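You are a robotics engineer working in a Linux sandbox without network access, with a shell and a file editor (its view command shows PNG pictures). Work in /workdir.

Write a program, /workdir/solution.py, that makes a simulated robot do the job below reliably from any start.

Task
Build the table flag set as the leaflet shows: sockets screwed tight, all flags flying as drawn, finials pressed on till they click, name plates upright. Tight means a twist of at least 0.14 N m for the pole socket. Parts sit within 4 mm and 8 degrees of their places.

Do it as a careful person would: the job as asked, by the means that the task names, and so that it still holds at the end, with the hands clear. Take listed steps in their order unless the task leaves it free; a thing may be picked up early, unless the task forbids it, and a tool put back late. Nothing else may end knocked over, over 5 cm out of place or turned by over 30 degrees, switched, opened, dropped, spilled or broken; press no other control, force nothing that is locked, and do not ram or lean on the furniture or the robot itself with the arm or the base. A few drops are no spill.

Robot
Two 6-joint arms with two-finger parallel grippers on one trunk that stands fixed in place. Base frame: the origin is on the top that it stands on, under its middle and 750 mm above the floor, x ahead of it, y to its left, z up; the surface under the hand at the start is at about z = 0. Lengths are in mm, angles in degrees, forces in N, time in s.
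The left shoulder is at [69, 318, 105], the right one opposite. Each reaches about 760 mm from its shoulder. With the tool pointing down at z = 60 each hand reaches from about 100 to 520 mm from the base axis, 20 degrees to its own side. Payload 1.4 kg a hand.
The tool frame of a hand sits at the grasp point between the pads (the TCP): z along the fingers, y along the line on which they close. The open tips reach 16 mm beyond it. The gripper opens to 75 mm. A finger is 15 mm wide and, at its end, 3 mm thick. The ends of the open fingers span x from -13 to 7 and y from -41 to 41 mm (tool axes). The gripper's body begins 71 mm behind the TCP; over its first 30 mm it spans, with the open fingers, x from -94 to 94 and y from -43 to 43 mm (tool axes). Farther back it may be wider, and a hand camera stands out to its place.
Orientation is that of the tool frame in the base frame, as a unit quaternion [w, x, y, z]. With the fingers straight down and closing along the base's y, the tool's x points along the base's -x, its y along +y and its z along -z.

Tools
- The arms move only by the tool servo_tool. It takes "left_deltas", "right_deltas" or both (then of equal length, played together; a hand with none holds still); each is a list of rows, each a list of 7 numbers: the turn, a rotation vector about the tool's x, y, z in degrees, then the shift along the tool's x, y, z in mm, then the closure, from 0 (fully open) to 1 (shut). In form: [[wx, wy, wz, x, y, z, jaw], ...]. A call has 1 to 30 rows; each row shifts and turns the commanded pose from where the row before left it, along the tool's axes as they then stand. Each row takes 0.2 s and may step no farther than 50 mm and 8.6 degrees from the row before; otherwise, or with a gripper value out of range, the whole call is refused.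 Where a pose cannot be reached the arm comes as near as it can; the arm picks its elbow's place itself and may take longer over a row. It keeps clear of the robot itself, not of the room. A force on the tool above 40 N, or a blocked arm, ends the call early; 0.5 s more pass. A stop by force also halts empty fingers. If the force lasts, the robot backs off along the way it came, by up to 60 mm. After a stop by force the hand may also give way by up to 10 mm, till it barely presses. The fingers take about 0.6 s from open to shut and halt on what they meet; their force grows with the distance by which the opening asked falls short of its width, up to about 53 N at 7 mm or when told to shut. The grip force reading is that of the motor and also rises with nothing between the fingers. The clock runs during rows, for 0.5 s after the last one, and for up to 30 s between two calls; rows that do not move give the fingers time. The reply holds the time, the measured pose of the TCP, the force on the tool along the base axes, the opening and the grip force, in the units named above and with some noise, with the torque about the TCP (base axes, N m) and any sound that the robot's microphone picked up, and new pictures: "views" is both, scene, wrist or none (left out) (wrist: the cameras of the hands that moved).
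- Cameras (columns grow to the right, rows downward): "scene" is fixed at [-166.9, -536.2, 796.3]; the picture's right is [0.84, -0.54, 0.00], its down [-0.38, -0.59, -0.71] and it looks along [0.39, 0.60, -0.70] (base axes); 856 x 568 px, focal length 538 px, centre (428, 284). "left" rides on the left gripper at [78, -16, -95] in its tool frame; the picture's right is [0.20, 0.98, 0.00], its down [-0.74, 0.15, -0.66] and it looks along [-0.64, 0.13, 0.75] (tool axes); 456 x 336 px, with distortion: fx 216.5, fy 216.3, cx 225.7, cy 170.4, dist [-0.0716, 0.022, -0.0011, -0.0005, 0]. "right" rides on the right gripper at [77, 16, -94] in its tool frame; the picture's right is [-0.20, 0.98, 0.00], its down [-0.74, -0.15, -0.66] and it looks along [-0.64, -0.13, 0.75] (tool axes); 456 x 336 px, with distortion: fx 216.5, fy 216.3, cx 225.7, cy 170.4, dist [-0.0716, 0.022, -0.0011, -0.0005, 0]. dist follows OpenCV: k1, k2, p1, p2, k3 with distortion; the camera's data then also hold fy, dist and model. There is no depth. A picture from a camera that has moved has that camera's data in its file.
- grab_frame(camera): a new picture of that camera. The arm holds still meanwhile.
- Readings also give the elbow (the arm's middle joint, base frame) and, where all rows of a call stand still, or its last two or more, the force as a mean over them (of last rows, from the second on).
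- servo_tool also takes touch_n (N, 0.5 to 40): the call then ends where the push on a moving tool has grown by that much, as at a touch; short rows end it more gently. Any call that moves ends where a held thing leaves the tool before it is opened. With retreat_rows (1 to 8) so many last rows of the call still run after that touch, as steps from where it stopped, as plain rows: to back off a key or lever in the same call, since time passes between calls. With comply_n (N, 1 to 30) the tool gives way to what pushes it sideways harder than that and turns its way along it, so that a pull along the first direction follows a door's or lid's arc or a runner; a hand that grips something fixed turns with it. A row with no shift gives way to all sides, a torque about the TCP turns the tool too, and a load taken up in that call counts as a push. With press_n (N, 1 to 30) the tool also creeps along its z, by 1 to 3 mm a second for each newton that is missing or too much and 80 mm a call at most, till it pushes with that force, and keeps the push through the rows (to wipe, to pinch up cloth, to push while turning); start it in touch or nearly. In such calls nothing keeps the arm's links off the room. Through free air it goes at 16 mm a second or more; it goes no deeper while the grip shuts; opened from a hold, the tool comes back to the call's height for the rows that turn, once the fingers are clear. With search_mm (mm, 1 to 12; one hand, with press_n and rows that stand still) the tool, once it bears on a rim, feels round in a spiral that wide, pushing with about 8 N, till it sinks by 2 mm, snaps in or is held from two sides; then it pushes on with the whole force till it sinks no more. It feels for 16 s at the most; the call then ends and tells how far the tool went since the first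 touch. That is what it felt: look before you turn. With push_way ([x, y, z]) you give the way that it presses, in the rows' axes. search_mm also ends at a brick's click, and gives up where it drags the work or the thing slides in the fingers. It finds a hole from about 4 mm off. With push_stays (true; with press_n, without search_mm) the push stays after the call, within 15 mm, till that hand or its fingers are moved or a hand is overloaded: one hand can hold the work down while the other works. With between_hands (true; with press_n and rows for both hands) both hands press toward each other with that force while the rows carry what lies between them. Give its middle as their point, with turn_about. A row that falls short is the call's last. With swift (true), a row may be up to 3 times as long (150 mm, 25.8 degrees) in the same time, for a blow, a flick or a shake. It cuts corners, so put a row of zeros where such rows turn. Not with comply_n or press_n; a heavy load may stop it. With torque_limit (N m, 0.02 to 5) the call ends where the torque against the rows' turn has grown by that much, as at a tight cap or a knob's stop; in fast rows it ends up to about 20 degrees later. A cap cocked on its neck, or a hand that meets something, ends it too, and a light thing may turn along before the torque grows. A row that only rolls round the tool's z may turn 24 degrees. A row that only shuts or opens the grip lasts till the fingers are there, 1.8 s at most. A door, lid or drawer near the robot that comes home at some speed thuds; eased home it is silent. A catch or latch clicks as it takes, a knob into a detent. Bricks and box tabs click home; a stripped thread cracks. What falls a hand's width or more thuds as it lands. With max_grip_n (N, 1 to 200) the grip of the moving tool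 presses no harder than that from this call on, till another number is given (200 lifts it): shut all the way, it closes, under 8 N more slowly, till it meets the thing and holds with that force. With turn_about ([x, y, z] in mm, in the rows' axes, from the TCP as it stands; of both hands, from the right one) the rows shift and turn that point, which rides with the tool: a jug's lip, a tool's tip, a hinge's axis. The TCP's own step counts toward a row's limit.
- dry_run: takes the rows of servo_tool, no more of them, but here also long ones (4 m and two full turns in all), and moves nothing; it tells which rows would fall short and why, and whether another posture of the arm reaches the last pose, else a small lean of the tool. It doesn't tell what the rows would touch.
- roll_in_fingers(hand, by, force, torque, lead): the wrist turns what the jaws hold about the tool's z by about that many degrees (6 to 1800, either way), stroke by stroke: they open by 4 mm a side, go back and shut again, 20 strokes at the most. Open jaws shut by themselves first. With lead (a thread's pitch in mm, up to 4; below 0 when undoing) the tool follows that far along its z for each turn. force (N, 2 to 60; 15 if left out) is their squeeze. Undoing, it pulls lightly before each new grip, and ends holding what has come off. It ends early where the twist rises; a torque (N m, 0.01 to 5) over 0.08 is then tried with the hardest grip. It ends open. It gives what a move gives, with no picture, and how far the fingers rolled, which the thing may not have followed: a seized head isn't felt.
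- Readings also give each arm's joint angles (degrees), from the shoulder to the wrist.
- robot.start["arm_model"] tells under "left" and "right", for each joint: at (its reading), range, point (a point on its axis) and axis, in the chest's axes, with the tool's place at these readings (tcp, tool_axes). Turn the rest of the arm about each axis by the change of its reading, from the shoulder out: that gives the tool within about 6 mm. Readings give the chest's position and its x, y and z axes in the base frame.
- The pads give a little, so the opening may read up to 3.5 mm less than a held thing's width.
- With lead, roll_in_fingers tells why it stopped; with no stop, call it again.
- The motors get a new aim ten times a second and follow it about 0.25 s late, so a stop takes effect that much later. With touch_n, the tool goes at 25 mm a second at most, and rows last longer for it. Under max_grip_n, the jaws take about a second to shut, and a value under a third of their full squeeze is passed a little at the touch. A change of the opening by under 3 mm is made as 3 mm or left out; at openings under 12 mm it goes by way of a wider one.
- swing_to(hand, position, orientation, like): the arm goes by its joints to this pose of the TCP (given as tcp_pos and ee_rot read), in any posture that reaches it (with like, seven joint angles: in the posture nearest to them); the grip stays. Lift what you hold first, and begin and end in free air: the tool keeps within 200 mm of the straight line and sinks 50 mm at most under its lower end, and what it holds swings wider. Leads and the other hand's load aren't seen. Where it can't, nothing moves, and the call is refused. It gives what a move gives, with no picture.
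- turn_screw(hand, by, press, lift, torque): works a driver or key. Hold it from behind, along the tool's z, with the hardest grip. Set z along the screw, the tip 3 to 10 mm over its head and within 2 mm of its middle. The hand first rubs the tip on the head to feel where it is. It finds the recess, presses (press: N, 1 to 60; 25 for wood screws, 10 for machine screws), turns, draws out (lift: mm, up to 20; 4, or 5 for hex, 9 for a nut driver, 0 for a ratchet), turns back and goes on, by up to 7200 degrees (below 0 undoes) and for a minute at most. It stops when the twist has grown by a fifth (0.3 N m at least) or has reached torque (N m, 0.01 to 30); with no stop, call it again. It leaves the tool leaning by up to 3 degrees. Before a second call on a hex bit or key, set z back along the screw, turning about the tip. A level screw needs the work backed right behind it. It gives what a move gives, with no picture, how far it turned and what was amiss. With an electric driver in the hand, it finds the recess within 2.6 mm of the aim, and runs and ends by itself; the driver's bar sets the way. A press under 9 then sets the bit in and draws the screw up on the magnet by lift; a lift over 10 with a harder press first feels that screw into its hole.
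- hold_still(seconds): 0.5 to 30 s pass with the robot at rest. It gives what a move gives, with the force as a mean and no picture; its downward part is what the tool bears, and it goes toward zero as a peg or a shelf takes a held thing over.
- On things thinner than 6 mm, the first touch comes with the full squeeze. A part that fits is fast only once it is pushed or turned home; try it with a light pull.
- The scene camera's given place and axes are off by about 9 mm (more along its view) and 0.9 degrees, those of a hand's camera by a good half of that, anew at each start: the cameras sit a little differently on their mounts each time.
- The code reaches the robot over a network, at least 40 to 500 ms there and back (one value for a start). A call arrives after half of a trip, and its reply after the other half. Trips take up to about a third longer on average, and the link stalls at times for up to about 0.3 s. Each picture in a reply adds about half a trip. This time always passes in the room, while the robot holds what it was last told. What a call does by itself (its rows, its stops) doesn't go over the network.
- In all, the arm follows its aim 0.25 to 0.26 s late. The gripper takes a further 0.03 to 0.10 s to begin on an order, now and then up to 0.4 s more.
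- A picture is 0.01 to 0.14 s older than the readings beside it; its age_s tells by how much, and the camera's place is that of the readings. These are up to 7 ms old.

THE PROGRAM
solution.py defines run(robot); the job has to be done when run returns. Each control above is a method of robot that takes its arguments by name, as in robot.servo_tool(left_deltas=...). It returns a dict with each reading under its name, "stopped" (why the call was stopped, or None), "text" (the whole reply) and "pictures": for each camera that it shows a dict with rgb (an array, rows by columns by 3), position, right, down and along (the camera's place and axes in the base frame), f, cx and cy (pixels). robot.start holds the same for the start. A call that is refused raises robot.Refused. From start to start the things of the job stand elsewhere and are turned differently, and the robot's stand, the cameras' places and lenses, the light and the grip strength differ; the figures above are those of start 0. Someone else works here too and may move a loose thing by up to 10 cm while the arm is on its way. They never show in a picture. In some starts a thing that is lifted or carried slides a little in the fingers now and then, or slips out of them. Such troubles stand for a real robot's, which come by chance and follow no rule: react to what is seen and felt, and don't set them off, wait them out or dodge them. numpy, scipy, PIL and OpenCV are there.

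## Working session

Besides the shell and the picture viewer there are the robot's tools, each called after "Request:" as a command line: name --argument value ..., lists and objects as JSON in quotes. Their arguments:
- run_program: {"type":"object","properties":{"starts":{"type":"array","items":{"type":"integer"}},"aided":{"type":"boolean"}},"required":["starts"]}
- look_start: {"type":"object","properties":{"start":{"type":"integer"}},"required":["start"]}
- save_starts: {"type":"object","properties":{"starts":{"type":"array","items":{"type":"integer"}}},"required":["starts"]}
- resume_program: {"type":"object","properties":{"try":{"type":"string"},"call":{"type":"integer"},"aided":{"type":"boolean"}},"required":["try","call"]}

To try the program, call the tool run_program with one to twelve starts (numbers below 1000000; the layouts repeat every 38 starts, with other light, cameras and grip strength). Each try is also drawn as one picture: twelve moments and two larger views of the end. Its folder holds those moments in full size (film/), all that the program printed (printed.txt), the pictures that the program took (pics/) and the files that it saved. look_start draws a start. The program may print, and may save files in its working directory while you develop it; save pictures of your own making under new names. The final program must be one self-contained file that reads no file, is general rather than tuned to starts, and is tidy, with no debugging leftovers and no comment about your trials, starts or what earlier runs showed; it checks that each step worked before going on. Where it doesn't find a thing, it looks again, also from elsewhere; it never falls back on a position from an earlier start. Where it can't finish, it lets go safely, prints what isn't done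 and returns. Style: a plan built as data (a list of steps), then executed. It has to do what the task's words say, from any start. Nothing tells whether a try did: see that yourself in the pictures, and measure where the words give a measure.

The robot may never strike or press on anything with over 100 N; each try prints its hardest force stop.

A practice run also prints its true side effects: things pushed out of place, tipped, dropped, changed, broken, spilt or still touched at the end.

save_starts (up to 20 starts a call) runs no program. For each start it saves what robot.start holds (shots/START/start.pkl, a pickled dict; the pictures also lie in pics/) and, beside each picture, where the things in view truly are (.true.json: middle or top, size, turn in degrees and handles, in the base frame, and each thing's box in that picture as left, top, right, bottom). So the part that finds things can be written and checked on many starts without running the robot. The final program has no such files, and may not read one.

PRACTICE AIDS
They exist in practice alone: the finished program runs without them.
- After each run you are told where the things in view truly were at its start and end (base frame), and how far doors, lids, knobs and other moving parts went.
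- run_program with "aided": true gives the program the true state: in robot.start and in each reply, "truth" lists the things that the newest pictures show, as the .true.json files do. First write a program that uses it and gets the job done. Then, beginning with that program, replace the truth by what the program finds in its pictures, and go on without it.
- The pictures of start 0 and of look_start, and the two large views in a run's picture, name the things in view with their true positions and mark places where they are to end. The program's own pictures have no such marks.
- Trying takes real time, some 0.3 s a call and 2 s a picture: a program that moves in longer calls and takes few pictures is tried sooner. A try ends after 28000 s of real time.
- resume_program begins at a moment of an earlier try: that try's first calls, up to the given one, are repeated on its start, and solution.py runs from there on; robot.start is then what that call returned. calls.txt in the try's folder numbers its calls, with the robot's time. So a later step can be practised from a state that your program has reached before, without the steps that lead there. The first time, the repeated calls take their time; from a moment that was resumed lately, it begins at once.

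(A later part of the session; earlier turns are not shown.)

```bash
cd /workdir
python - <<'E'
p='src/f_arm.py'; s=open(p).read()
s=s.replace('''        lag = self.aim - self.read if self.aim_known and not reply.get("stopped") else np.zeros(6)
        self.load = weight_torques(self.read) - STIFFNESS * (lag - np.clip(lag, -friction(self.read), friction(self.read)))
''','''        self.heard += reply.get("heard") or ""
''').replace("self.build.true_joints(self.read, self.way, self.load)","self.build.true_joints(self.read, self.way)")
s=s.replace("        self.aim_known = False\n        self.take_readings(robot.start)","        self.aim_known, self.heard = False, \"\"\n        self.take_readings(robot.start)")
s=s.replace('''    def push_offset(self, point, force):
        """What to add to the joint aims for the hand to push with a force at a point."""
        return joint_torques(self.frames(self.joints), point, force) / STIFFNESS
''','''    def push_offset(self, q, force):
        """What to add to the joint aims for the fingertips to push straight down with a force."""
        frames = self.frames(q)
        return joint_torques(frames, carry(frames[..., 6, :, :], [(0, 0, 9)])[..., 0, :], -force * UP) / STIFFNESS
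''')
open(p,'w').write(s)
p='src/e_calibration.py'; s=open(p).read()
print([l for l in s.split('\n') if 'true_joints' in l])
p='src/j_moves.py'; s=open(p).read()
s=s.replace('''def room_costs(space''','''def push_costs(arm, tools, force):
    """What it costs in the wrist's strain to push down with a force at these tool poses."""
    postures = np.nan_to_num(arm.solve(tools))
    strain = arm.push_offset(postures, force)
    return np.where(arm.leeway(postures + strain) > 0, (np.abs(strain).max(-1) / 20) ** 2, np.inf)


def room_costs(space''')
s=s.replace("goals, goal_costs, rise, skip=()):","goals, goal_costs, rise, skip=(), force=0):")
s=s.replace('''        pairs, sums = cheap_first(pairs, totals[pairs] + reach_costs(arm, goals[goal[pairs]] @ grasps[grasp[pairs]], rise), 600)
''','''        tools = goals[goal[pairs]] @ grasps[grasp[pairs]]
        pairs, sums = cheap_first(pairs, totals[pairs] + reach_costs(arm, tools, rise) + (push_costs(arm, tools, force) if force else 0), 600)
''')
open(p,'w').write(s)

p='src/m_fitting.py'; s=open(p).read()
old=s[s.index("def insert(cell"):s.index("def lower(arm")]
new='''def insert(cell, move, target, rim, capture, probe, watched=False):
    """Feels the held part into a hole or onto a pin of the target, whose rim lies that high above the move's goal.

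    capture is how far off the part may be along the target's x and y, and probe how far below the rim it is sent.
    Where it is to be watched, and wherever it has missed often, the other hand looks on from the side."""
    arm, part = move.arm, move.arm.held
    at_rim = inverse(target.pose) @ move.goal @ shift(z=rim)

    def tool(height):
        return target.pose @ shift(*aside, height) @ at_rim @ arm.grasp

    def place():
        return (inverse(target.pose) @ part.pose)[:3, 3] - at_rim[:3, 3]

    def line_up(height, tries):
        arm.line_up(tool(height), -UP, 0.45 * min(capture), tries, inverse(arm.grasp)[:3, 3])

    def take_sight(helped):
        """Looks where the target lies under the part, and gives the line of sight."""
        views = [check_grip(arm)]
        for _ in range(2):
            views += side_views(cell, arm, views) if helped else []
            if len(views) > 1:
                fit_grasp(arm, views)
                arm.taken = arm.grasp
            if target is cell.base:
                sight_base(cell, views, (target.pose @ at_rim)[:3, 3])
            if target is cell.base or sight_top(target, views, part):
                break
        return UP if len(views) > 1 else (inverse(target.pose) @ views[0].camera)[:3, 3] - at_rim[:3, 3]

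    def peck():
        """Lowers the part, shaking it a little if it stands on the rim, and tells whether it went in."""
        above = place()
        arm.glide(shift(z=-above[Z] - probe) @ arm.tool, 3)
        first = place()
        if place()[Z] > -0.55 * probe:
            arm.servo(arm.aim + SHAKE)
        print("    peck", aside, "above", above, "reached", first, place(), arm.force)
        misses.append(above[:2])
        return place()[Z] < -0.55 * probe

    aside = np.zeros(2)
    cell.go(arm, arm.postures(tool(HOVER + 14)))
    if target is cell.base:
        take_sight(False)
    for series in range(4):
        aside, misses = np.zeros(2), []
        line_up(HOVER + 4 * (target is not cell.base), 1)
        sight_line = take_sight(watched or series > 0)
        for _ in range(2 + series if target is cell.base else 1 + series // 2):
            aside = likeliest_spot(misses, np.array(capture), sight_line)
            line_up(HOVER, 4)
            if peck():
                return
            arm.glide(tool(HOVER + 6), 5)
    raise Trouble(f"the {part.kind.name} doesn't find its seat")


def push(arm, force):
    """Bears straight down with a force, shaking the joints so that all of it comes through."""
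    aim = arm.read + arm.push_offset(arm.joints, force)
    arm.servo(np.concatenate([np.linspace(arm.aim, aim, int(np.abs(aim - arm.aim).max() / 2) + 4)[1:], aim + 0.6 * SHAKE]))


'''
s=s.replace(old,new); open(p,'w').write(s)

p='src/l_handling.py'; s=open(p).read()
old=s[s.index("def side_views"):s.index("def close_on")]
new='''def side_views(cell, arm, earlier):
    """Pictures of the held part's foot from the other hand, placed by where they show this hand.

    One is enough if the last of the earlier views looks at the foot from the side, too."""
    part, views = arm.held, []
    foot, hand = part.pose[:3, 3], gripper_pieces(arm.tool, arm.width)
    solids = [Solid(carry(T, solid.corners), solid.colour) for solid, T in hand + [(solid, part.pose) for solid in part.kind.drawn]]
    slanting = earlier[-1].shows([foot - 10 * UP]) > 0.5 and unit(earlier[-1].camera[:3, 3] - foot)[Z] < 0.8
    cell.busy = arm
    try:
        for _ in range(3):
            view = cell.look_at(foot, 165, skip=[part], square_to=(earlier + views)[-1], elevation=25)
            fit = fit_outline(solids, best_shift(solids, np.eye(4), [view], 10), [view], (3, 3, 3, 0.05, 0.05, 0.05), reaches=(4, 3, 2), pivot=foot)
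            print(f"    side view {fit.support:.2f} n {fit.count}", fit.pose[:3, 3], "way", unit(view.camera[:3, 3] - foot))
            view = view.moved(inverse(fit.pose), 0.4)
            view.covers = view.covers + hand
            view.open = np.uint8(255) * view.open_area(2)
            views += [view] * (fit.support > 0.4)
            if len(views) + slanting >= 2:
                break
    except Trouble as trouble:
        print(trouble)
    try:
        cell.park(cell.other(arm))
    finally:
        cell.busy = None
    return views


'''
s=s.replace(old,new); open(p,'w').write(s)

p='src/n_sockets.py'; s=open(p).read()
s=s.replace("push(move.arm, socket.pose[:3, 3], -4 * UP)","push(move.arm, 4)").replace("sight(cell, cell.base, ","sight_base(cell, ")
open(p,'w').write(s)
p='src/p_flags.py'; s=open(p).read()
s=s.replace("    flag, pole = cell.all(FLAGS[k])[0], cell.mounted[POLE, k]\n    move = fetch","    flag = cell.all(FLAGS[k])[0]\n    move = fetch")
s=s.replace("insert(cell, move, pole, POLE_TOP - COLLAR_TOP, (1.3, 1.3), 10)","insert(cell, move, Thing(BARE_TOP, seat(cell, STUDS[k], POLE_TOP)), POLE_TOP - COLLAR_TOP, (1.3, 1.3), 10, watched=True)")
open(p,'w').write(s)
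p='src/q_finials.py'; s=open(p).read()
s=s.replace("FINIAL_SEATED = POLE_TOP - 10","FINIAL_SEATED = POLE_TOP - 9\nPRESSES = (9, 15, 20, 24, 27, 30, 33)")
s=s.replace("all_round(seat(cell, STUDS[k], FINIAL_SEATED)), 0, LIFT)","goals, 0, LIFT, force=27)")
s=s.replace("def finial_errand(cell, finial, k):\n","def finial_errand(cell, finial, k):\n    goals = all_round(leaning_top(cell, k) @ shift(z=FINIAL_SEATED - POLE_TOP))\n\n")
s=s.replace("def finial_errand(",'''def leaning_top(cell, k):
    """Where a pole's top is to be expected: the weight of the cloth tips it a little in its socket."""
    return seat(cell, STUDS[k], POLE_TOP) @ shift(x=3.5)


def finial_errand(''')
s+='''

def press_finial(cell, k):
    """Puts a finial on a pole and presses ever harder till it is heard to click."""
    finial = cell.loose(FINIAL)[0]
    move = fetch(cell, finial_errand(cell, finial, k))
    arm, arm.heard = move.arm, ""
    insert(cell, move, Thing(CLAD_TOP, leaning_top(cell, k)), POLE_TOP - FINIAL_SEATED, (1.2, 1.2), 8, watched=True)
    arm.set_opening(0, max_grip_n=200)
    entered = arm.tool[:3, 3]
    for force in PRESSES:
        if "snap" in arm.heard or length(arm.tool[:3, 3] - entered) > 16:
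            break
        push(arm, force)
        print("    press", force, arm.tool[:3, 3] - entered, arm.force, arm.width, arm.heard)
    push(arm, 0)
    if "snap" not in arm.heard:
        arm.glide(shift(z=20) @ arm.tool, 4)
        raise Trouble("the finial doesn't click")
    arm.settle(arm.solve(pose(arm.tool[:3, :3], entered - 2.5 * UP)))
    let_go(arm)
    finial.pose, cell.mounted[FINIAL, k] = leaning_top(cell, k) @ shift(z=FINIAL_SEATED - POLE_TOP), finial
    withdraw(arm)
'''
s=s.replace('''    arm, arm.heard = move.arm, ""\n''','''    arm = move.arm\n    arm.heard = ""\n''')
open(p,'w').write(s)
open('src/r_plates.py','w').write('''

# ---------------------------------------------------------------- name plates

PLATE_GRIPS = Grips(PLATES[0], 3.8, 18, 20, lambda x, height, tilt, depth: (x / 25) ** 2 + (tilt / 50) ** 2,
                    (-28, -14, 0, 14, 28), [25], (0, 180), np.arange(-80, 81, 10), [8])
PLATE_SEATED = BASE_TOP + 1


def plate_errand(cell, plate, k):
    back, half_turn = grid((0, 3, 5.5, 8, 11), (0, 180))
    goals = seat(cell, SLOTS[k], SLOT_TOP) @ turn(X, back) @ shift(z=PLATE_SEATED - SLOT_TOP) @ turn(Z, half_turn)

    def move(arm, grips, grasps, costs):
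        return cheapest_move(cell, arm, plate, grips, grasps, costs, goals, (back / 6) ** 2, LIFT)

    return Errand(plate, (PLATE_GRIPS,), LIFT, move)


def stand_plate(cell, k):
    plate = cell.all(PLATES[k])[0]
    move = fetch(cell, plate_errand(cell, plate, k))
    arm = move.arm
    insert(cell, move, cell.base, SLOT_TOP - PLATE_SEATED, (1.2, 0.8), 7, watched=True)
    push(arm, 3)
    print("    pushed to", untwist(inverse(seat(cell, SLOTS[k], 0)) @ plate.pose))
    push(arm, 0)
    let_go(arm)
    plate.pose, cell.mounted[plate.kind, k] = seat(cell, SLOTS[k], PLATE_SEATED), plate
    withdraw(arm)
''')
E
sed -i 's/    def true_joints(self, read, way, weight=None):/    def true_joints(self, read, way, weight=None):/' src/e_calibration.py
cat > x2.py <<'E'
STEPS=[(take_stock,)]+[(f,k) for k in range(3) for f in (place_socket,screw_socket)]+[(place_pole,k) for k in range(3)]+[(hang_flag,2),(hang_flag,1),(fly_flag,2),(fly_flag,1),(hang_flag,0),(fly_flag,0),(lambda c:0,),(press_finial,1),(press_finial,2),(stand_plate,0),(stand_plate,1)]
def run(robot):
    Arm.heard=''
    cell,i,state=begin(robot)
    try:
        for i in range(i,len(STEPS)):
            f,*a=STEPS[i]; print('##',f.__name__,a)
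            for n in range(2):
                try: f(cell,*a); break
                except Trouble as t: print('TROUBLE',t)
            else: break
            checkpoint(cell,i+1,f.__name__)
            print(truths(cell,'finial','plate','base'))
    except Exception: traceback.print_exc(file=sys.stdout)
    finish(cell)
E
cat > t25.py <<'E'
from ck import *
import time
cell=ckpt('029_start1',603)
for k in range(2):
    f=cell.all(PLATES[k])[0]; t=time.time(); e=plate_errand(cell,f,k); m=next_move(cell,e,f,2)
    print(k,m and (m.arm.name,round(m.cost,1),m.grasp[:3,3],round(180-lean(m.grasp)),lean(m.goal),m.arm.solve(m.goal@m.grasp)),round(time.time()-t,1))
for f in cell.loose(FINIAL):
  f.pose=squared_up(f.pose)
  for k in (1,2):
    t=time.time(); e=finial_errand(cell,f,k); m=next_move(cell,e,f,2)
    print(k,m and (m.arm.name,round(m.cost,1),m.grasp[:3,3],round(180-lean(m.grasp)),m.goal[:3,3],m.arm.solve(m.goal@m.grasp)),round(time.time()-t,1))
E
python t25.py;  python build.py dev.py x2.py
```

```text
['    def true_joints(self, read, way, weight=None):', '            cameras[own] = links(b.root, b.true_joints(read[own], way[own], weight[own]), b.tool)[:, 6] @ b.camera']
0 ('right', np.float64(3.5), array([-3.66,  0.  , 32.48]), 10, np.float64(7.702454320556941), array([ 63.72,   5.73, 114.86,  50.06,   6.73,  75.18])) 0.0
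1 ('right', np.float64(2.2), array([-2.31,  0.  , 33.  ]), 0, np.float64(5.2028893328039745), array([32.33, 36.91, 73.39, 67.15, -4.25, 43.77])) 0.0
1 ('left', np.float64(11.3), array([-11.9 ,  -3.19,  14.31]), 75, array([259.37,  29.91, 187.93]), array([-29.32, -25.87, 135.67,   5.95,  54.39,  20.63])) 0.0
2 ('left', np.float64(10.2), array([-11.9 ,  -3.19,  14.31]), 75, array([362.34,   9.34, 188.15]), array([-64.01,   1.22, 111.45,  13.87, -62.86, -33.76])) 0.0
1 ('left', np.float64(16.4), array([-12.5 ,   0.  ,  12.96]), 90, array([ 275.16, -120.  ,    7.48]), array([-71.27,  40.88,  76.85,  57.55, -13.42, 109.28])) 0.7
2 ('left', np.float64(12.8), array([-11.83,   0.  ,  13.66]), 75, array([362.34,   9.34, 188.15]), array([ -17.98,   16.62,  108.96,   30.67,   74.16, -115.25])) 0.1
```

Request:
resume_program --try "029_start1" --call 603 --aided true

```text
start 1: the program ran to its end; ended at 1941 s after 128 calls; force stops 0; side effects: flag finial is still touched; picture: runs/030_start1/film.png
truly, at the start (base frame, mm): flag set base middle [275.0, 12.0, 17.0], turned -11.0 degrees; flag pole middle [288.0, 365.0, 87.0], turned -90.0 degrees; chinese table flag middle [410.0, -263.0, 12.0], turned -45.0 degrees; flag pole middle [348.0, 365.0, 87.0], turned -90.0 degrees; office flag middle [252.0, -185.0, 9.0], turned -121.0 degrees; flag pole middle [408.0, 365.0, 87.0], turned -90.0 degrees; german table flag middle [348.0, -252.0, 37.0], turned -90.0 degrees; china name plate middle [348.0, -385.0, 25.0], turned 0.0 degrees; germany name plate middle [348.0, -350.0, 25.0], turned 0.0 degrees; pole socket middle [362.0, 282.0, 20.0], turned 97.0 degrees; finial middle [307.0, 431.0, 8.0], turned -62.0 degrees; pole socket middle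 [457.0, 192.0, 16.0], turned -7.0 degrees; finial middle [385.0, 207.0, 16.0], turned -125.0 degrees; pole socket middle [447.0, 260.0, 22.0], turned 57.0 degrees; finial middle [232.0, 227.0, 8.0], turned 34.0 degrees; pole board middle [348.0, 295.0, 18.0], turned -90.0 degrees
truly, at the end (base frame, mm): flag set base middle [274.0, 11.0, 17.0], turned -10.0 degrees; flag pole middle [251.0, 34.0, 115.0], turned 77.0 degrees; office flag middle [293.0, 28.0, 146.0], turned -9.0 degrees; flag pole middle [354.0, 15.0, 115.0], turned 97.0 degrees; german table flag middle [396.0, 7.0, 146.0], turned -11.0 degrees; china name plate middle [348.0, -385.0, 25.0], turned 0.0 degrees; germany name plate middle [348.0, -350.0, 25.0], turned 0.0 degrees; pole socket middle [248.0, 34.0, 41.0], turned 92.0 degrees; finial middle [254.0, 34.0, 199.0], turned -104.0 degrees; pole socket middle [351.0, 15.0, 41.0], turned 48.0 degrees; finial middle [355.0, 15.0, 207.0], turned 72.0 degrees; leaflet middle [597.0, 112.0, 133.0], turned -91.0 degrees; yellow plug middle [503.0, -175.0, 12.0], turned 89.0 degrees; pole board middle [348.0, 295.0, 18.0], turned -90.0 degrees; flag board middle [348.0, -295.0, 21.0], turned -90.0 degrees; blue plug middle [537.0, -205.0, 11.0], turned 2.0 degrees
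04  0.05] [0.44 0.19 0.19 0.69 1.62 0.99]
    top seen 0.76 n 196 [-0.91  1.54  0.66] [0.39 0.12 0.2 ] from foot [-3.5   1.92 -5.28]
      line up [ 3.17 -2.24  2.4 ] [ 0.3  -0.03  1.5   0.04  0.61  0.37]
      line up [-1.68  1.23  2.46] [ 0.29  0.    1.5  -0.39  0.53  0.39]
      line up [-0.03 -0.07  2.75] [ 0.26 -0.1   1.5  -0.69  0.46  0.41]
      line up [ 0.18 -1.93  2.47] [ 0.27 -0.16  1.5  -0.76  0.35  0.43]
    peck [0. 0.] above [ 0.56 -1.87  5.46] reached [ 1.86 -2.77  5.37] [ 4.4  -4.66  4.67] [ 1.  -0.6  3.1]
      line up [ 1.18 -0.82  2.49] [ 0.29 -0.49  1.5  -1.18  0.46  0.34]
      line up [ 0.44 -2.73  2.51] [ 0.37 -0.63  1.5  -1.25  0.42  0.37]
      line up [ 3.01 -1.89  2.39] [ 0.31 -0.91  1.5  -1.39  0.4   0.32]
      line up [ 1.55 -2.19  2.56] [ 0.31 -0.99  1.5  -1.34  0.37  0.31]
    peck [0.   0.25] above [ 1.96 -1.6   5.54] reached [ 3.38 -3.25  4.97] [ 4.39 -1.16  4.77] [-3.6  4.  -2.1]
TROUBLE the finial doesn't find its seat
    move: left cost 1.2 grasp at [-6.77 -6.31 22.11] tilt 36 goal [362.34   9.34 188.15] lean 0
      line up [ 0.41 -2.69  0.7 ] [ 0.21 -1.03  1.5  -1.13  0.23  0.34]
    in hand: width 13.9 support 0.60 n 55 [ 0.13  0.06 -0.68  0.18 -1.1  -0.07] [0.97 0.23 0.45 0.73 2.03 0.98]
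    side view 0.54 n 146 [-0.01 -4.27  0.21] way [-0.32 -0.89  0.33]
    in hand: width 13.9 support 0.61 n 102 [ 0.25  0.14  0.63 -0.28 -0.46  0.2 ] [0.45 0.22 0.22 0.7  1.39 0.98]
    top seen 0.78 n 217 [ 2.36  0.54 -3.25] [0.35 0.15 0.21] from foot [  1.12   3.41 -10.92]
      line up [0.12 1.15 0.76] [ 0.23 -1.04  1.5  -1.34  0.41  0.13]
      line up [ 1.14 -0.7   2.86] [ 0.17 -1.05  1.5  -1.36  0.33  0.12]
      line up [ 0.92 -0.79  0.52] [ 0.14 -1.02  1.46 -1.21  0.27  0.12]
      line up [ 1.14 -1.91  0.54] [ 0.15 -1.18  1.5  -1.23  0.25  0.11]
    peck [0. 0.] above [ 1.5  -1.65  3.52] reached [ 2.19 -3.79  3.12] [ 5.53 -3.53  2.86] [ 2.9 -3.6  5. ]
      line up [-0.29 -1.54  1.77] [ 0.32 -1.21  1.5  -1.28  0.42  0.39]
the finial has slid in the fingers (0.62)
    in hand: width 13.9 support 0.75 n 55 [  2.1    0.82  -3.47   0.32 -13.62   0.32] [1.65 0.24 0.64 0.73 2.6  0.96]
    side view 0.55 n 144 [ 0.15 -3.38  0.15] way [-0.19 -0.82  0.54]
    in hand: width 13.9 support 0.59 n 109 [-0.58  0.27  0.44 -0.02 -0.06 -0.01] [0.5  0.22 0.29 0.64 1.49 0.97]
    top seen 0.77 n 199 [ 0.36 -0.73  0.72] [0.34 0.16 0.21] from foot [-4.93  2.   -6.17]
TROUBLE the left arm can't reach that far
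end clock 1940.5 cpu 10 calls 731
```

```bash
cd /workdir && cut -c1-200 runs/030_start1/printed.txt | head -62; python vside.py 030_start1 finial 36 655 690
```

```text
resumed (np.float64(0.0), '/workdir/runs/029_start1/ck_0603.pkl') 17 test_finial
## press_finial [1]
    finial scores 0.75, 2.8 mm from where it was, lean 101
    move: left cost 11.4 grasp at [-11.9   -3.19  11.81] tilt 75 goal [259.37  29.91 187.93] lean 0
    confirmed 0.50 0.98 [-0.19 -0.19  0.61 -0.76 -0.9  -1.49]
      line up [-1.19 -0.22  0.17] [-0.1   0.21 -0.19 -0.    0.04  0.07]
      line up [-0.58 -0.75 -0.05] [-0.11  0.24 -0.23 -0.07  0.    0.11]
    pick miss [-1.85  1.45  2.38 -0.46  0.33  0.21]
    in hand: width 15.8 support 0.91 n 82 [-0.53  0.07 -0.95 -0.29 -1.7   0.06] [0.74 0.18 0.25 0.47 0.65 0.95]
    move: left cost 1.9 grasp at [-13.03  -3.56  13.36] tilt 73 goal [259.37  29.91 187.93] lean 0
      line up [ 1.34  0.9  -0.43] [-0.21 -0.29  0.26 -0.46 -0.12 -0.3 ]
    in hand: width 15.8 support 0.86 n 86 [-0.32 -0.12  0.72 -1.09  6.66 -0.04] [0.75 0.17 0.23 0.47 0.63 0.96]
    side view 0.69 n 149 [0.7  0.11 3.36] way [-0.97 -0.1   0.24]
    in hand: width 15.8 support 0.87 n 145 [-0.06 -0.03 -0.03  0.12 -0.18  0.13] [0.34 0.15 0.16 0.47 0.52 0.96]
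    top seen 0.74 n 218 [ 0.3  -0.91 -4.63] [0.11 0.35 0.09] from foot [ -1.03  -3.8  -11.27]
      line up [ 0.06 -0.49  1.11] [-0.11  0.05 -0.02  0.28  0.1   0.06]
      line up [-1.03 -0.4   0.9 ] [-0.07  0.09 -0.02  0.41  0.02  0.36]
      line up [-0.43 -0.56 -0.97] [-0.03  0.08 -0.16  0.71  0.04  0.65]
      line up [-0.22  0.66  0.69] [-0.06  0.01  0.11  0.09  0.02  0.3 ]
    peck [0. 0.] above [-0.34  0.6   3.7 ] reached [-0.66 -0.04 -7.17] [-0.66 -0.04 -7.17] [1.3 1.5 1.7]
    press 9 [ 1.17  0.11 -2.09] [-0.7 -0.8  7.9] 14.9 
    press 15 [ 1.66  1.47 -4.75] [-1.1 -2.2 12.5] 14.9 snap
== ck 636 clock 1715 cpu 3 next 18 press_finial
[('flag set base', [274.0, 11.0, 17.0], -10.0, 0), ('china name plate', [348.0, -385.0, 25.0], 0.0, 0), ('germany name plate', [348.0, -350.0, 25.0], 0.0, 0), ('finial', [254.0, 33.0, 199.0], -105.0, 
## press_finial [2]
    finial scores 0.72, 10.8 mm from where it was, lean 19
    move: left cost 3.6 grasp at [-5.53 -5.53 19.87] tilt 38 goal [362.34   9.34 188.15] lean 0
    confirmed 0.31 0.44 [-0.15  0.07 -0.12  0.29  0.47  0.1 ]
      line up [0.39 0.46 0.35] [-0.05  0.01  0.05 -0.02  0.06 -0.13]
    pick miss [-0.55  0.1   0.45  0.03  0.16  0.2 ]
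    in hand: width 14.6 support 0.60 n 55 [-0.77  0.04 -1.39 -0.39  0.36  0.07] [0.97 0.22 0.4  0.76 2.07 0.99]
    move: left cost 1.1 grasp at [-5.43 -5.54 21.52] tilt 38 goal [362.34   9.34 188.15] lean 0
      line up [1.45 0.3  0.38] [-0.14 -0.31  0.51 -0.32 -0.02  0.07]
    in hand: width 14.6 support 0.67 n 55 [ 0.62 -0.33  0.58 -0.06  0.08 -0.2 ] [0.94 0.21 0.38 0.72 1.97 0.99]
    side view 0.71 n 113 [ 1.61  1.77 -1.17] way [-0.26 -0.96 -0.1 ]
    in hand: width 14.6 support 0.67 n 118 [-0.55  0.02  0.22  0.23  1.77  0.08] [0.42 0.18 0.17 0.65 1.18 0.99]
    top seen 0.79 n 214 [ 2.57  0.24 -2.6 ] [0.37 0.11 0.19] from foot [  2.07   0.43 -10.79]
      line up [ 0.1  -0.99  0.09] [-0.16 -0.53  0.85 -0.52 -0.18  0.09]
      line up [-0.41  0.43  0.15] [-0.16 -0.49  0.84 -0.56 -0.2   0.01]
      line up [1.19 0.79 0.09] [-0.19 -0.55  0.9  -0.59 -0.1   0.03]
      line up [-0.56  0.4   0.25] [-0.16 -0.46  0.81 -0.55 -0.07 -0.  ]
    peck [0. 0.] above [-0.62  0.28  3.25] reached [-0.59 -0.48  3.  ] [ 1.34 -0.64  2.9 ] [-1.5  0.9  0.7]
      line up [-1.31 -0.34 -0.8 ] [-0.05 -0.59  0.94 -0.82 -0.07  0.03]
    in hand: width 14.6 support 0.67 n 54 [ 0.41 -0.26  0.38 -0.04 -0.7  -0.04] [0.95 0.2  0.34 0.69 1.93 0.99]
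    side view 0.71 n 132 [-1.35 -6.61  0.11] way [-0.37 -0.88  0.29]
    in hand: width 14.6 support 0.70 n 94 [ 0.07  0.07 -0.1   0.08 -1.23 -0.01] [0.47 0.18 0.18 0.67 1.41 0.99]
    top seen 0.72 n 217 [-0.38 -0.7  -2.52] [0.41 0.12 0.2 ] from foot [-0.03 -0.02 -9.08]
      line up [-0.76 -0.79  3.17] [ 0.07 -0.23  0.82 -0.6  -0.01  0.07]
      line up [ 1.57 -0.85  3.01] [ 0.06 -0.24  1.08 -0.56  0.05  0.01]
      line up [-0.32 -0.91  2.94] [ 0.09 -0.27  1.35 -0.73  0.04  0.07]
      line up [ 0.02 -0.44  3.04] [ 0.09 -0.18  1.47 -0.75  0.    0.06]
    peck [0. 0.] above [ 0.11 -0.44  6.04] reached [ 1.1  -0.75  5.99] [ 1.17 -0.63  5.92] [ 0.9 -0.9  4.4]
      line up [ 0.63 -0.93 -0.96] [ 0.07 -0.57  1.5  -1.   -0.06  0.11]
    in hand: width 14.3 support 0.62 n 55 [-0.09 -0.05 -0.69 -0.09 -0.21 -0.07] [0.94 0.19 0.38 0.69 1.96 0.99]
    side view 1.00 n 24 [-0.37 -0.09  1.61] way [-0.26 -0.94  0.23]
    in hand: width 14.3 support 0.60 n 55 [-0.09  0.03  0.02  0.01  0.12 -0.  ] [0.94 0.2  0.38 0.68 1.95 0.99]
    top seen 0.79 n 160 [ 1.29 -0.72 -0.87] [0.48 0.13 0.22] from foot [ 0.92  0.2  -6.24]
      line up [-0.38 -0.12  3.28] [ 0.16 -0.22  1.41 -0.84  0.09  0.17]
      line up [-0.25 -0.32  3.43] [ 0.23 -0.06  1.5  -0.83  0.19  0.17]
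      line up [ 0.47 -0.02  3.13] [ 0.24  0.02  1.5  -0.84  0.26  0.17]
      line up [ 0.56 -0.76  3.16] [ 0.26 -0.06  1.5  -1.03  0.3   0.2 ]
    peck [0. 0.] above [ 0.7  -0.66  6.15] reached [ 1.63 -1.36  5.79] [ 5.25 -1.84  5.6 ] [ 1.4 -2.8  7. ]
```

View /workdir/v/a.png

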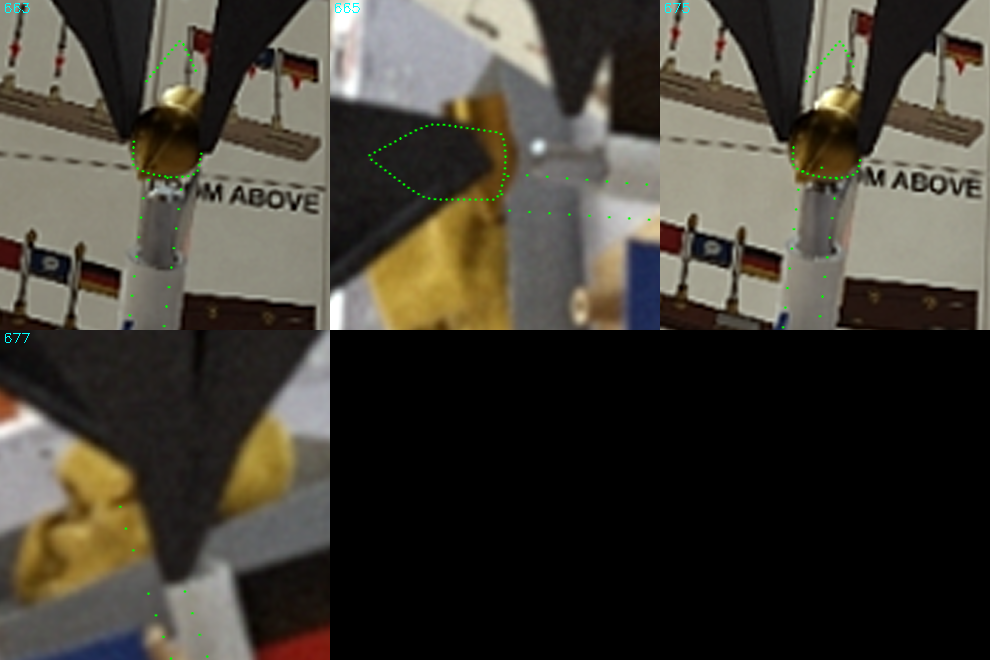

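```bash
cd /workdir && cat > t28.py <<'E'
from vv import *
run='030_start1'; cs=[c for c in calls(run) if 636<c<650]; print(cs)
vs=[vload(run,c) for c in cs]
old=min([t for t in vs[0].things if t.kind is FINIAL],key=lambda t:length(t.middle()-(255,215,7))); new=min([t for t in vs[2].things if t.kind is FINIAL],key=lambda t:length(t.middle()-(255,215,7)))
others=[t for t in vs[0].things if t is not old]
f=fit_thing(FINIAL,old.pose,vs[:2],others); print('old',f.score,f.support,f.middle(),lean(f.pose))
g=fit_thing(FINIAL,new.pose,vs[:2],others); print('new',g.score,g.support,g.middle(),lean(g.pose))
print([v.camera[:3,3]-old.middle() for v in vs])
cv2.imwrite('v/a.png',mont([shot(v,old.middle(),30,250,t,str(c)) for t in ([old],[new]) for v,c in zip(vs[:4],cs)],4))
E
python t28.py
```

```text
[638, 640, 642, 648]
old 0.6814060274182626 0.9015883926025762 [244.43 222.7    9.32] 85.65742824319135
new 0.7307693979128902 0.7521743154188402 [247.74 218.97  16.16] 20.292813978662814
[array([-90.93,  37.03, 141.41]), array([ 54.09, -74.87, 140.91]), array([-143.91,  -20.55,  107.61]), array([-126.35,  -13.9 ,  109.88])]
```

View /workdir/v/a.png

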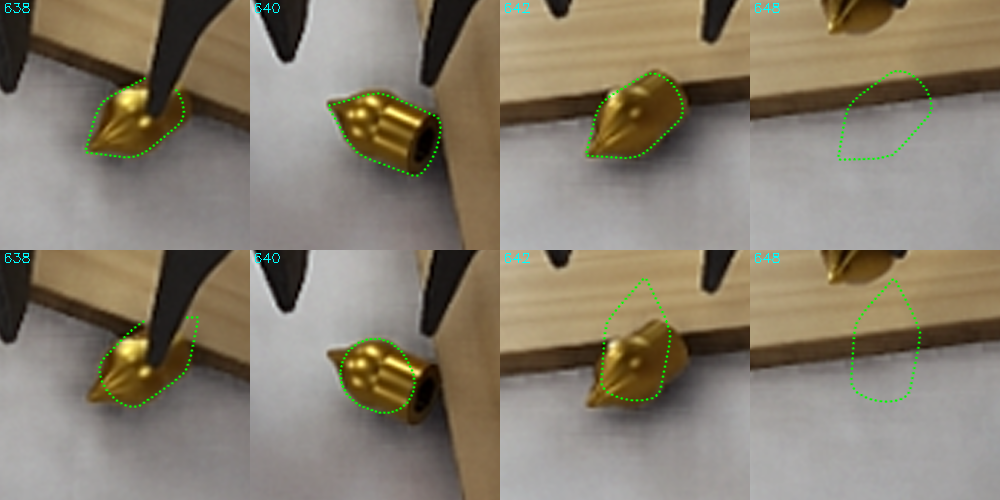

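```bash
cd /workdir && python - <<'E'
p='src/b_shapes.py'; s=open(p).read()
s=s.replace('''    def bounds(self):''','''    def merit(self):
        """How likely this pose is among others of the same thing, by the pictures and by the ways in which it can rest."""
        return self.score + np.nan_to_num(self.support) - 0.25 * ramp(np.abs(lean(self.kind.rests) - lean(self.pose)).min(), 8, 25)

    def bounds(self):''')
open(p,'w').write(s)
p='src/h_search.py'; s=open(p).read()
s=s.replace("for flip in flips], key=lambda other: other.score)","for flip in flips], key=Thing.merit)")
s=s.replace("for start in match_colours(kind, poses, near)), key=lambda thing: thing.score)","for start in match_colours(kind, poses, near)), key=Thing.merit)")
s=s.replace("found.sort(key=lambda thing: -thing.score)","found.sort(key=lambda thing: -thing.score - 0.5 * thing.merit())")
open(p,'w').write(s)
p='src/i_cell.py'; s=open(p).read()
s=s.replace('''                self.go(arm, posture)
                return arm.look()''','''                self.go(arm, posture, None if arm.held else OPENING)
                return arm.look()''')
s=s.replace("good = good[self.space(arm).clearance(postures[good]) > TRAVEL_MARGIN]","good = good[self.space(arm, None if arm.held else arm.hand(OPENING)).clearance(postures[good]) > TRAVEL_MARGIN]")
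open(p,'w').write(s)
p='src/l_handling.py'; s=open(p).read()
s=s.replace('''            best = max([fit_thing(kind, thing.pose, views, others)] + search(kind, views, spot - reach, spot + reach, others), key=lambda found: found.score)
            print(f"    {kind.name} scores {best.score:.2f}, {length(best.middle() - spot):.1f} mm from where it was, lean {lean(best.pose):.0f}")
            if best.score > SURE:
                break
''','''            known = fit_thing(kind, thing.pose, views, others)
            best = max([known] + search(kind, views, spot - reach, spot + reach, others), key=lambda found: found.merit() + 0.06 * (found is known))
            print(f"    {kind.name} scores {best.score:.2f} {best.support:.2f} (known {known.score:.2f} {known.support:.2f}), {length(best.middle() - spot):.1f} mm from where it was, lean {lean(best.pose):.0f}")
            if best.score > SURE and best.support > 0.7 and alike(best.pose, thing.pose, kind):
                break
''')
s=s.replace('''def locate(cell, thing):''','''def alike(one, other, kind):
    """Whether two poses of a kind of thing are about the same."""
    axis = [kind.middle, kind.middle + (0, 0, 15), kind.middle + (15 * (kind.size[X] > kind.size[Y] + 1), 0, 0)]
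    return length(carry(one, axis) - carry(other, axis)).max() < 6


def locate(cell, thing):''')
old=s[s.index("    if best.support < 0.75:"):s.index("        if slid.support >")]
new='''    if best.support < 0.75:
        slides = np.concatenate([np.column_stack(grid((-4, 0, 4), [0], (-8, -4, 0, 4, 8), [0], (-10, 0, 10), [0])),
                                 np.column_stack(grid((-3, 3), [0], (-3, 3), [0], range(30, 331, 25), [0]))])
        slid = max((fitted(start, None, 2, slide) for slide in slides), key=lambda fit: fit.support * min(fit.count / max(best.count, 1), 1))
'''
s=s.replace(old,new)
open(p,'w').write(s)
E
python build.py dev.py x2.py
```

```text
(no output)
```

Request:
resume_program --try "030_start1" --call 636 --aided true

```text
start 1: the program ran to its end; ended at 2106 s after 165 calls; force stops 0; side effects: flag plate china is still touched; picture: runs/031_start1/film.png
truly, at the start (base frame, mm): flag set base middle [275.0, 12.0, 17.0], turned -11.0 degrees; flag pole middle [288.0, 365.0, 87.0], turned -90.0 degrees; chinese table flag middle [410.0, -263.0, 12.0], turned -45.0 degrees; flag pole middle [348.0, 365.0, 87.0], turned -90.0 degrees; office flag middle [252.0, -185.0, 9.0], turned -121.0 degrees; flag pole middle [408.0, 365.0, 87.0], turned -90.0 degrees; german table flag middle [348.0, -252.0, 37.0], turned -90.0 degrees; china name plate middle [348.0, -385.0, 25.0], turned 0.0 degrees; germany name plate middle [348.0, -350.0, 25.0], turned 0.0 degrees; pole socket middle [362.0, 282.0, 20.0], turned 97.0 degrees; finial middle [307.0, 431.0, 8.0], turned -62.0 degrees; pole socket middle [457.0, 192.0, 16.0], turned -7.0 degrees; finial middle [385.0, 207.0, 16.0], turned -125.0 degrees;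 pole socket middle [447.0, 260.0, 22.0], turned 57.0 degrees; finial middle [232.0, 227.0, 8.0], turned 34.0 degrees; pole board middle [348.0, 295.0, 18.0], turned -90.0 degrees
truly, at the end (base frame, mm): flag set base middle [274.0, 11.0, 17.0], turned -10.0 degrees; flag pole middle [148.0, 52.0, 115.0], turned -165.0 degrees; chinese table flag middle [190.0, 46.0, 146.0], turned -9.0 degrees; flag pole middle [251.0, 35.0, 115.0], turned 69.0 degrees; office flag middle [292.0, 24.0, 146.0], turned -15.0 degrees; flag pole middle [354.0, 15.0, 115.0], turned 97.0 degrees; german table flag middle [396.0, 7.0, 146.0], turned -10.0 degrees; china name plate middle [177.0, -6.0, 54.0], turned -10.0 degrees; germany name plate middle [348.0, -350.0, 25.0], turned 0.0 degrees; pole socket middle [248.0, 34.0, 41.0], turned 92.0 degrees; pole socket middle [351.0, 15.0, 41.0], turned 48.0 degrees; finial middle [151.0, 52.0, 199.0], turned 139.0 degrees; pole socket middle [145.0, 53.0, 41.0], turned 28.0 degrees; finial middle [358.0, 15.0, 199.0], turned 77.0 degrees; flag board middle [348.0, -295.0, 21.0], turned -90.0 degrees; pole board middle [348.0, 295.0, 18.0], turned -90.0 degrees
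15.51  0.17] [-0.6  2.6  4.2]
      line up [3.09 2.5  1.85] [-0.5   1.04  0.84  1.5  -0.18 -0.5 ]
    in hand: width 3.4 support 0.78 n 32 [-0.67  0.54 -1.2  -0.25  1.47 -0.35] [0.42 0.25 0.98 0.31 0.99 0.4 ]
    side view 0.64 n 136 [ 0.17  0.18 -0.07] way [0.27 0.93 0.24]
no camera gets to see the place
    in hand: width 3.4 support 0.81 n 85 [-0.17  0.02  0.42 -0.07 -0.88  0.03] [0.26 0.19 0.38 0.27 0.27 0.33]
    base seen 0.60 0.88 [ 0.18 -0.95 -0.59] [ 0.06  0.08 -0.07]
      line up [2.18 4.37 0.53] [-0.55  0.89  1.01  1.5  -0.17 -0.53]
      line up [1.37 1.59 0.71] [-0.53  0.99  0.95  1.5  -0.21 -0.59]
      line up [1.46 1.55 0.72] [-0.52  1.03  0.96  1.5  -0.24 -0.57]
      line up [2.24 2.4  0.4 ] [-0.5   1.01  1.    1.5  -0.28 -0.5 ]
    peck [0. 0.] above [1.72 2.79 3.4 ] reached [2.74 8.34 2.14] [3.29 8.32 2.06] [-0.4  0.7  9.6]
      line up [ 1.28  4.05 -0.66] [-0.56  1.08  0.69  1.5  -0.19 -0.73]
      line up [0.01 1.31 0.37] [-0.61  1.09  0.71  1.5  -0.17 -0.8 ]
      line up [0.47 1.11 0.38] [-0.64  1.06  0.78  1.5  -0.2  -0.65]
      line up [ 1.99  3.41 -0.49] [-0.69  1.04  0.72  1.5  -0.26 -0.63]
    peck [0. 0.] above [1.28 3.73 2.52] reached [1.62 6.3  1.89] [1.02 6.51 1.75] [-1.  -1.5  9.1]
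      line up [2.45 3.14 0.41] [-0.54  0.92  0.84  1.5  -0.1  -0.51]
      line up [0.22 0.86 1.27] [-0.52  0.83  1.08  1.31 -0.04 -0.53]
      line up [1.97 1.77 0.59] [-0.5   0.81  1.15  1.44 -0.11 -0.58]
      line up [1.91 3.37 0.15] [-0.5   0.75  1.19  1.5  -0.09 -0.71]
    peck [0. 0.] above [1.21 3.68 3.15] reached [2.78 9.56 1.81] [ 2.14 10.02  1.66] [-1.4 -1.7  9. ]
      line up [1.53 0.33 0.78] [-0.43  0.65  1.45  1.37 -0.2  -0.6 ]
      line up [ 1.81  3.44 -0.35] [-0.45  0.67  1.33  1.5  -0.2  -0.51]
      line up [0.43 0.82 0.45] [-0.47  0.72  1.3   1.5  -0.23 -0.48]
      line up [1.04 1.51 0.06] [-0.5   0.74  1.28  1.5  -0.3  -0.49]
    peck [0. 0.] above [0.72 1.68 3.06] reached [1.72 7.61 1.88] [2.06 7.77 1.76] [-1.6 -1.5  8.8]
      line up [0.67 4.35 0.08] [-0.69  0.63  1.35  1.5  -0.28 -0.66]
      line up [1.34 0.87 0.87] [-0.63  0.55  1.5   1.45 -0.27 -0.62]
      line up [2.29 1.03 0.16] [-0.53  0.56  1.48  1.5  -0.26 -0.48]
      line up [ 2.46  2.31 -0.08] [-0.43  0.58  1.41  1.5  -0.21 -0.45]
    peck [0. 0.] above [1.96 2.75 2.92] reached [2.43 8.06 1.84] [2.4  8.04 1.8 ] [ 0.   0.3 10.3]
TROUBLE the China plate doesn't find its seat
TROUBLE no way is found to move the China plate
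end clock 2106.4 cpu 7 calls 801
```

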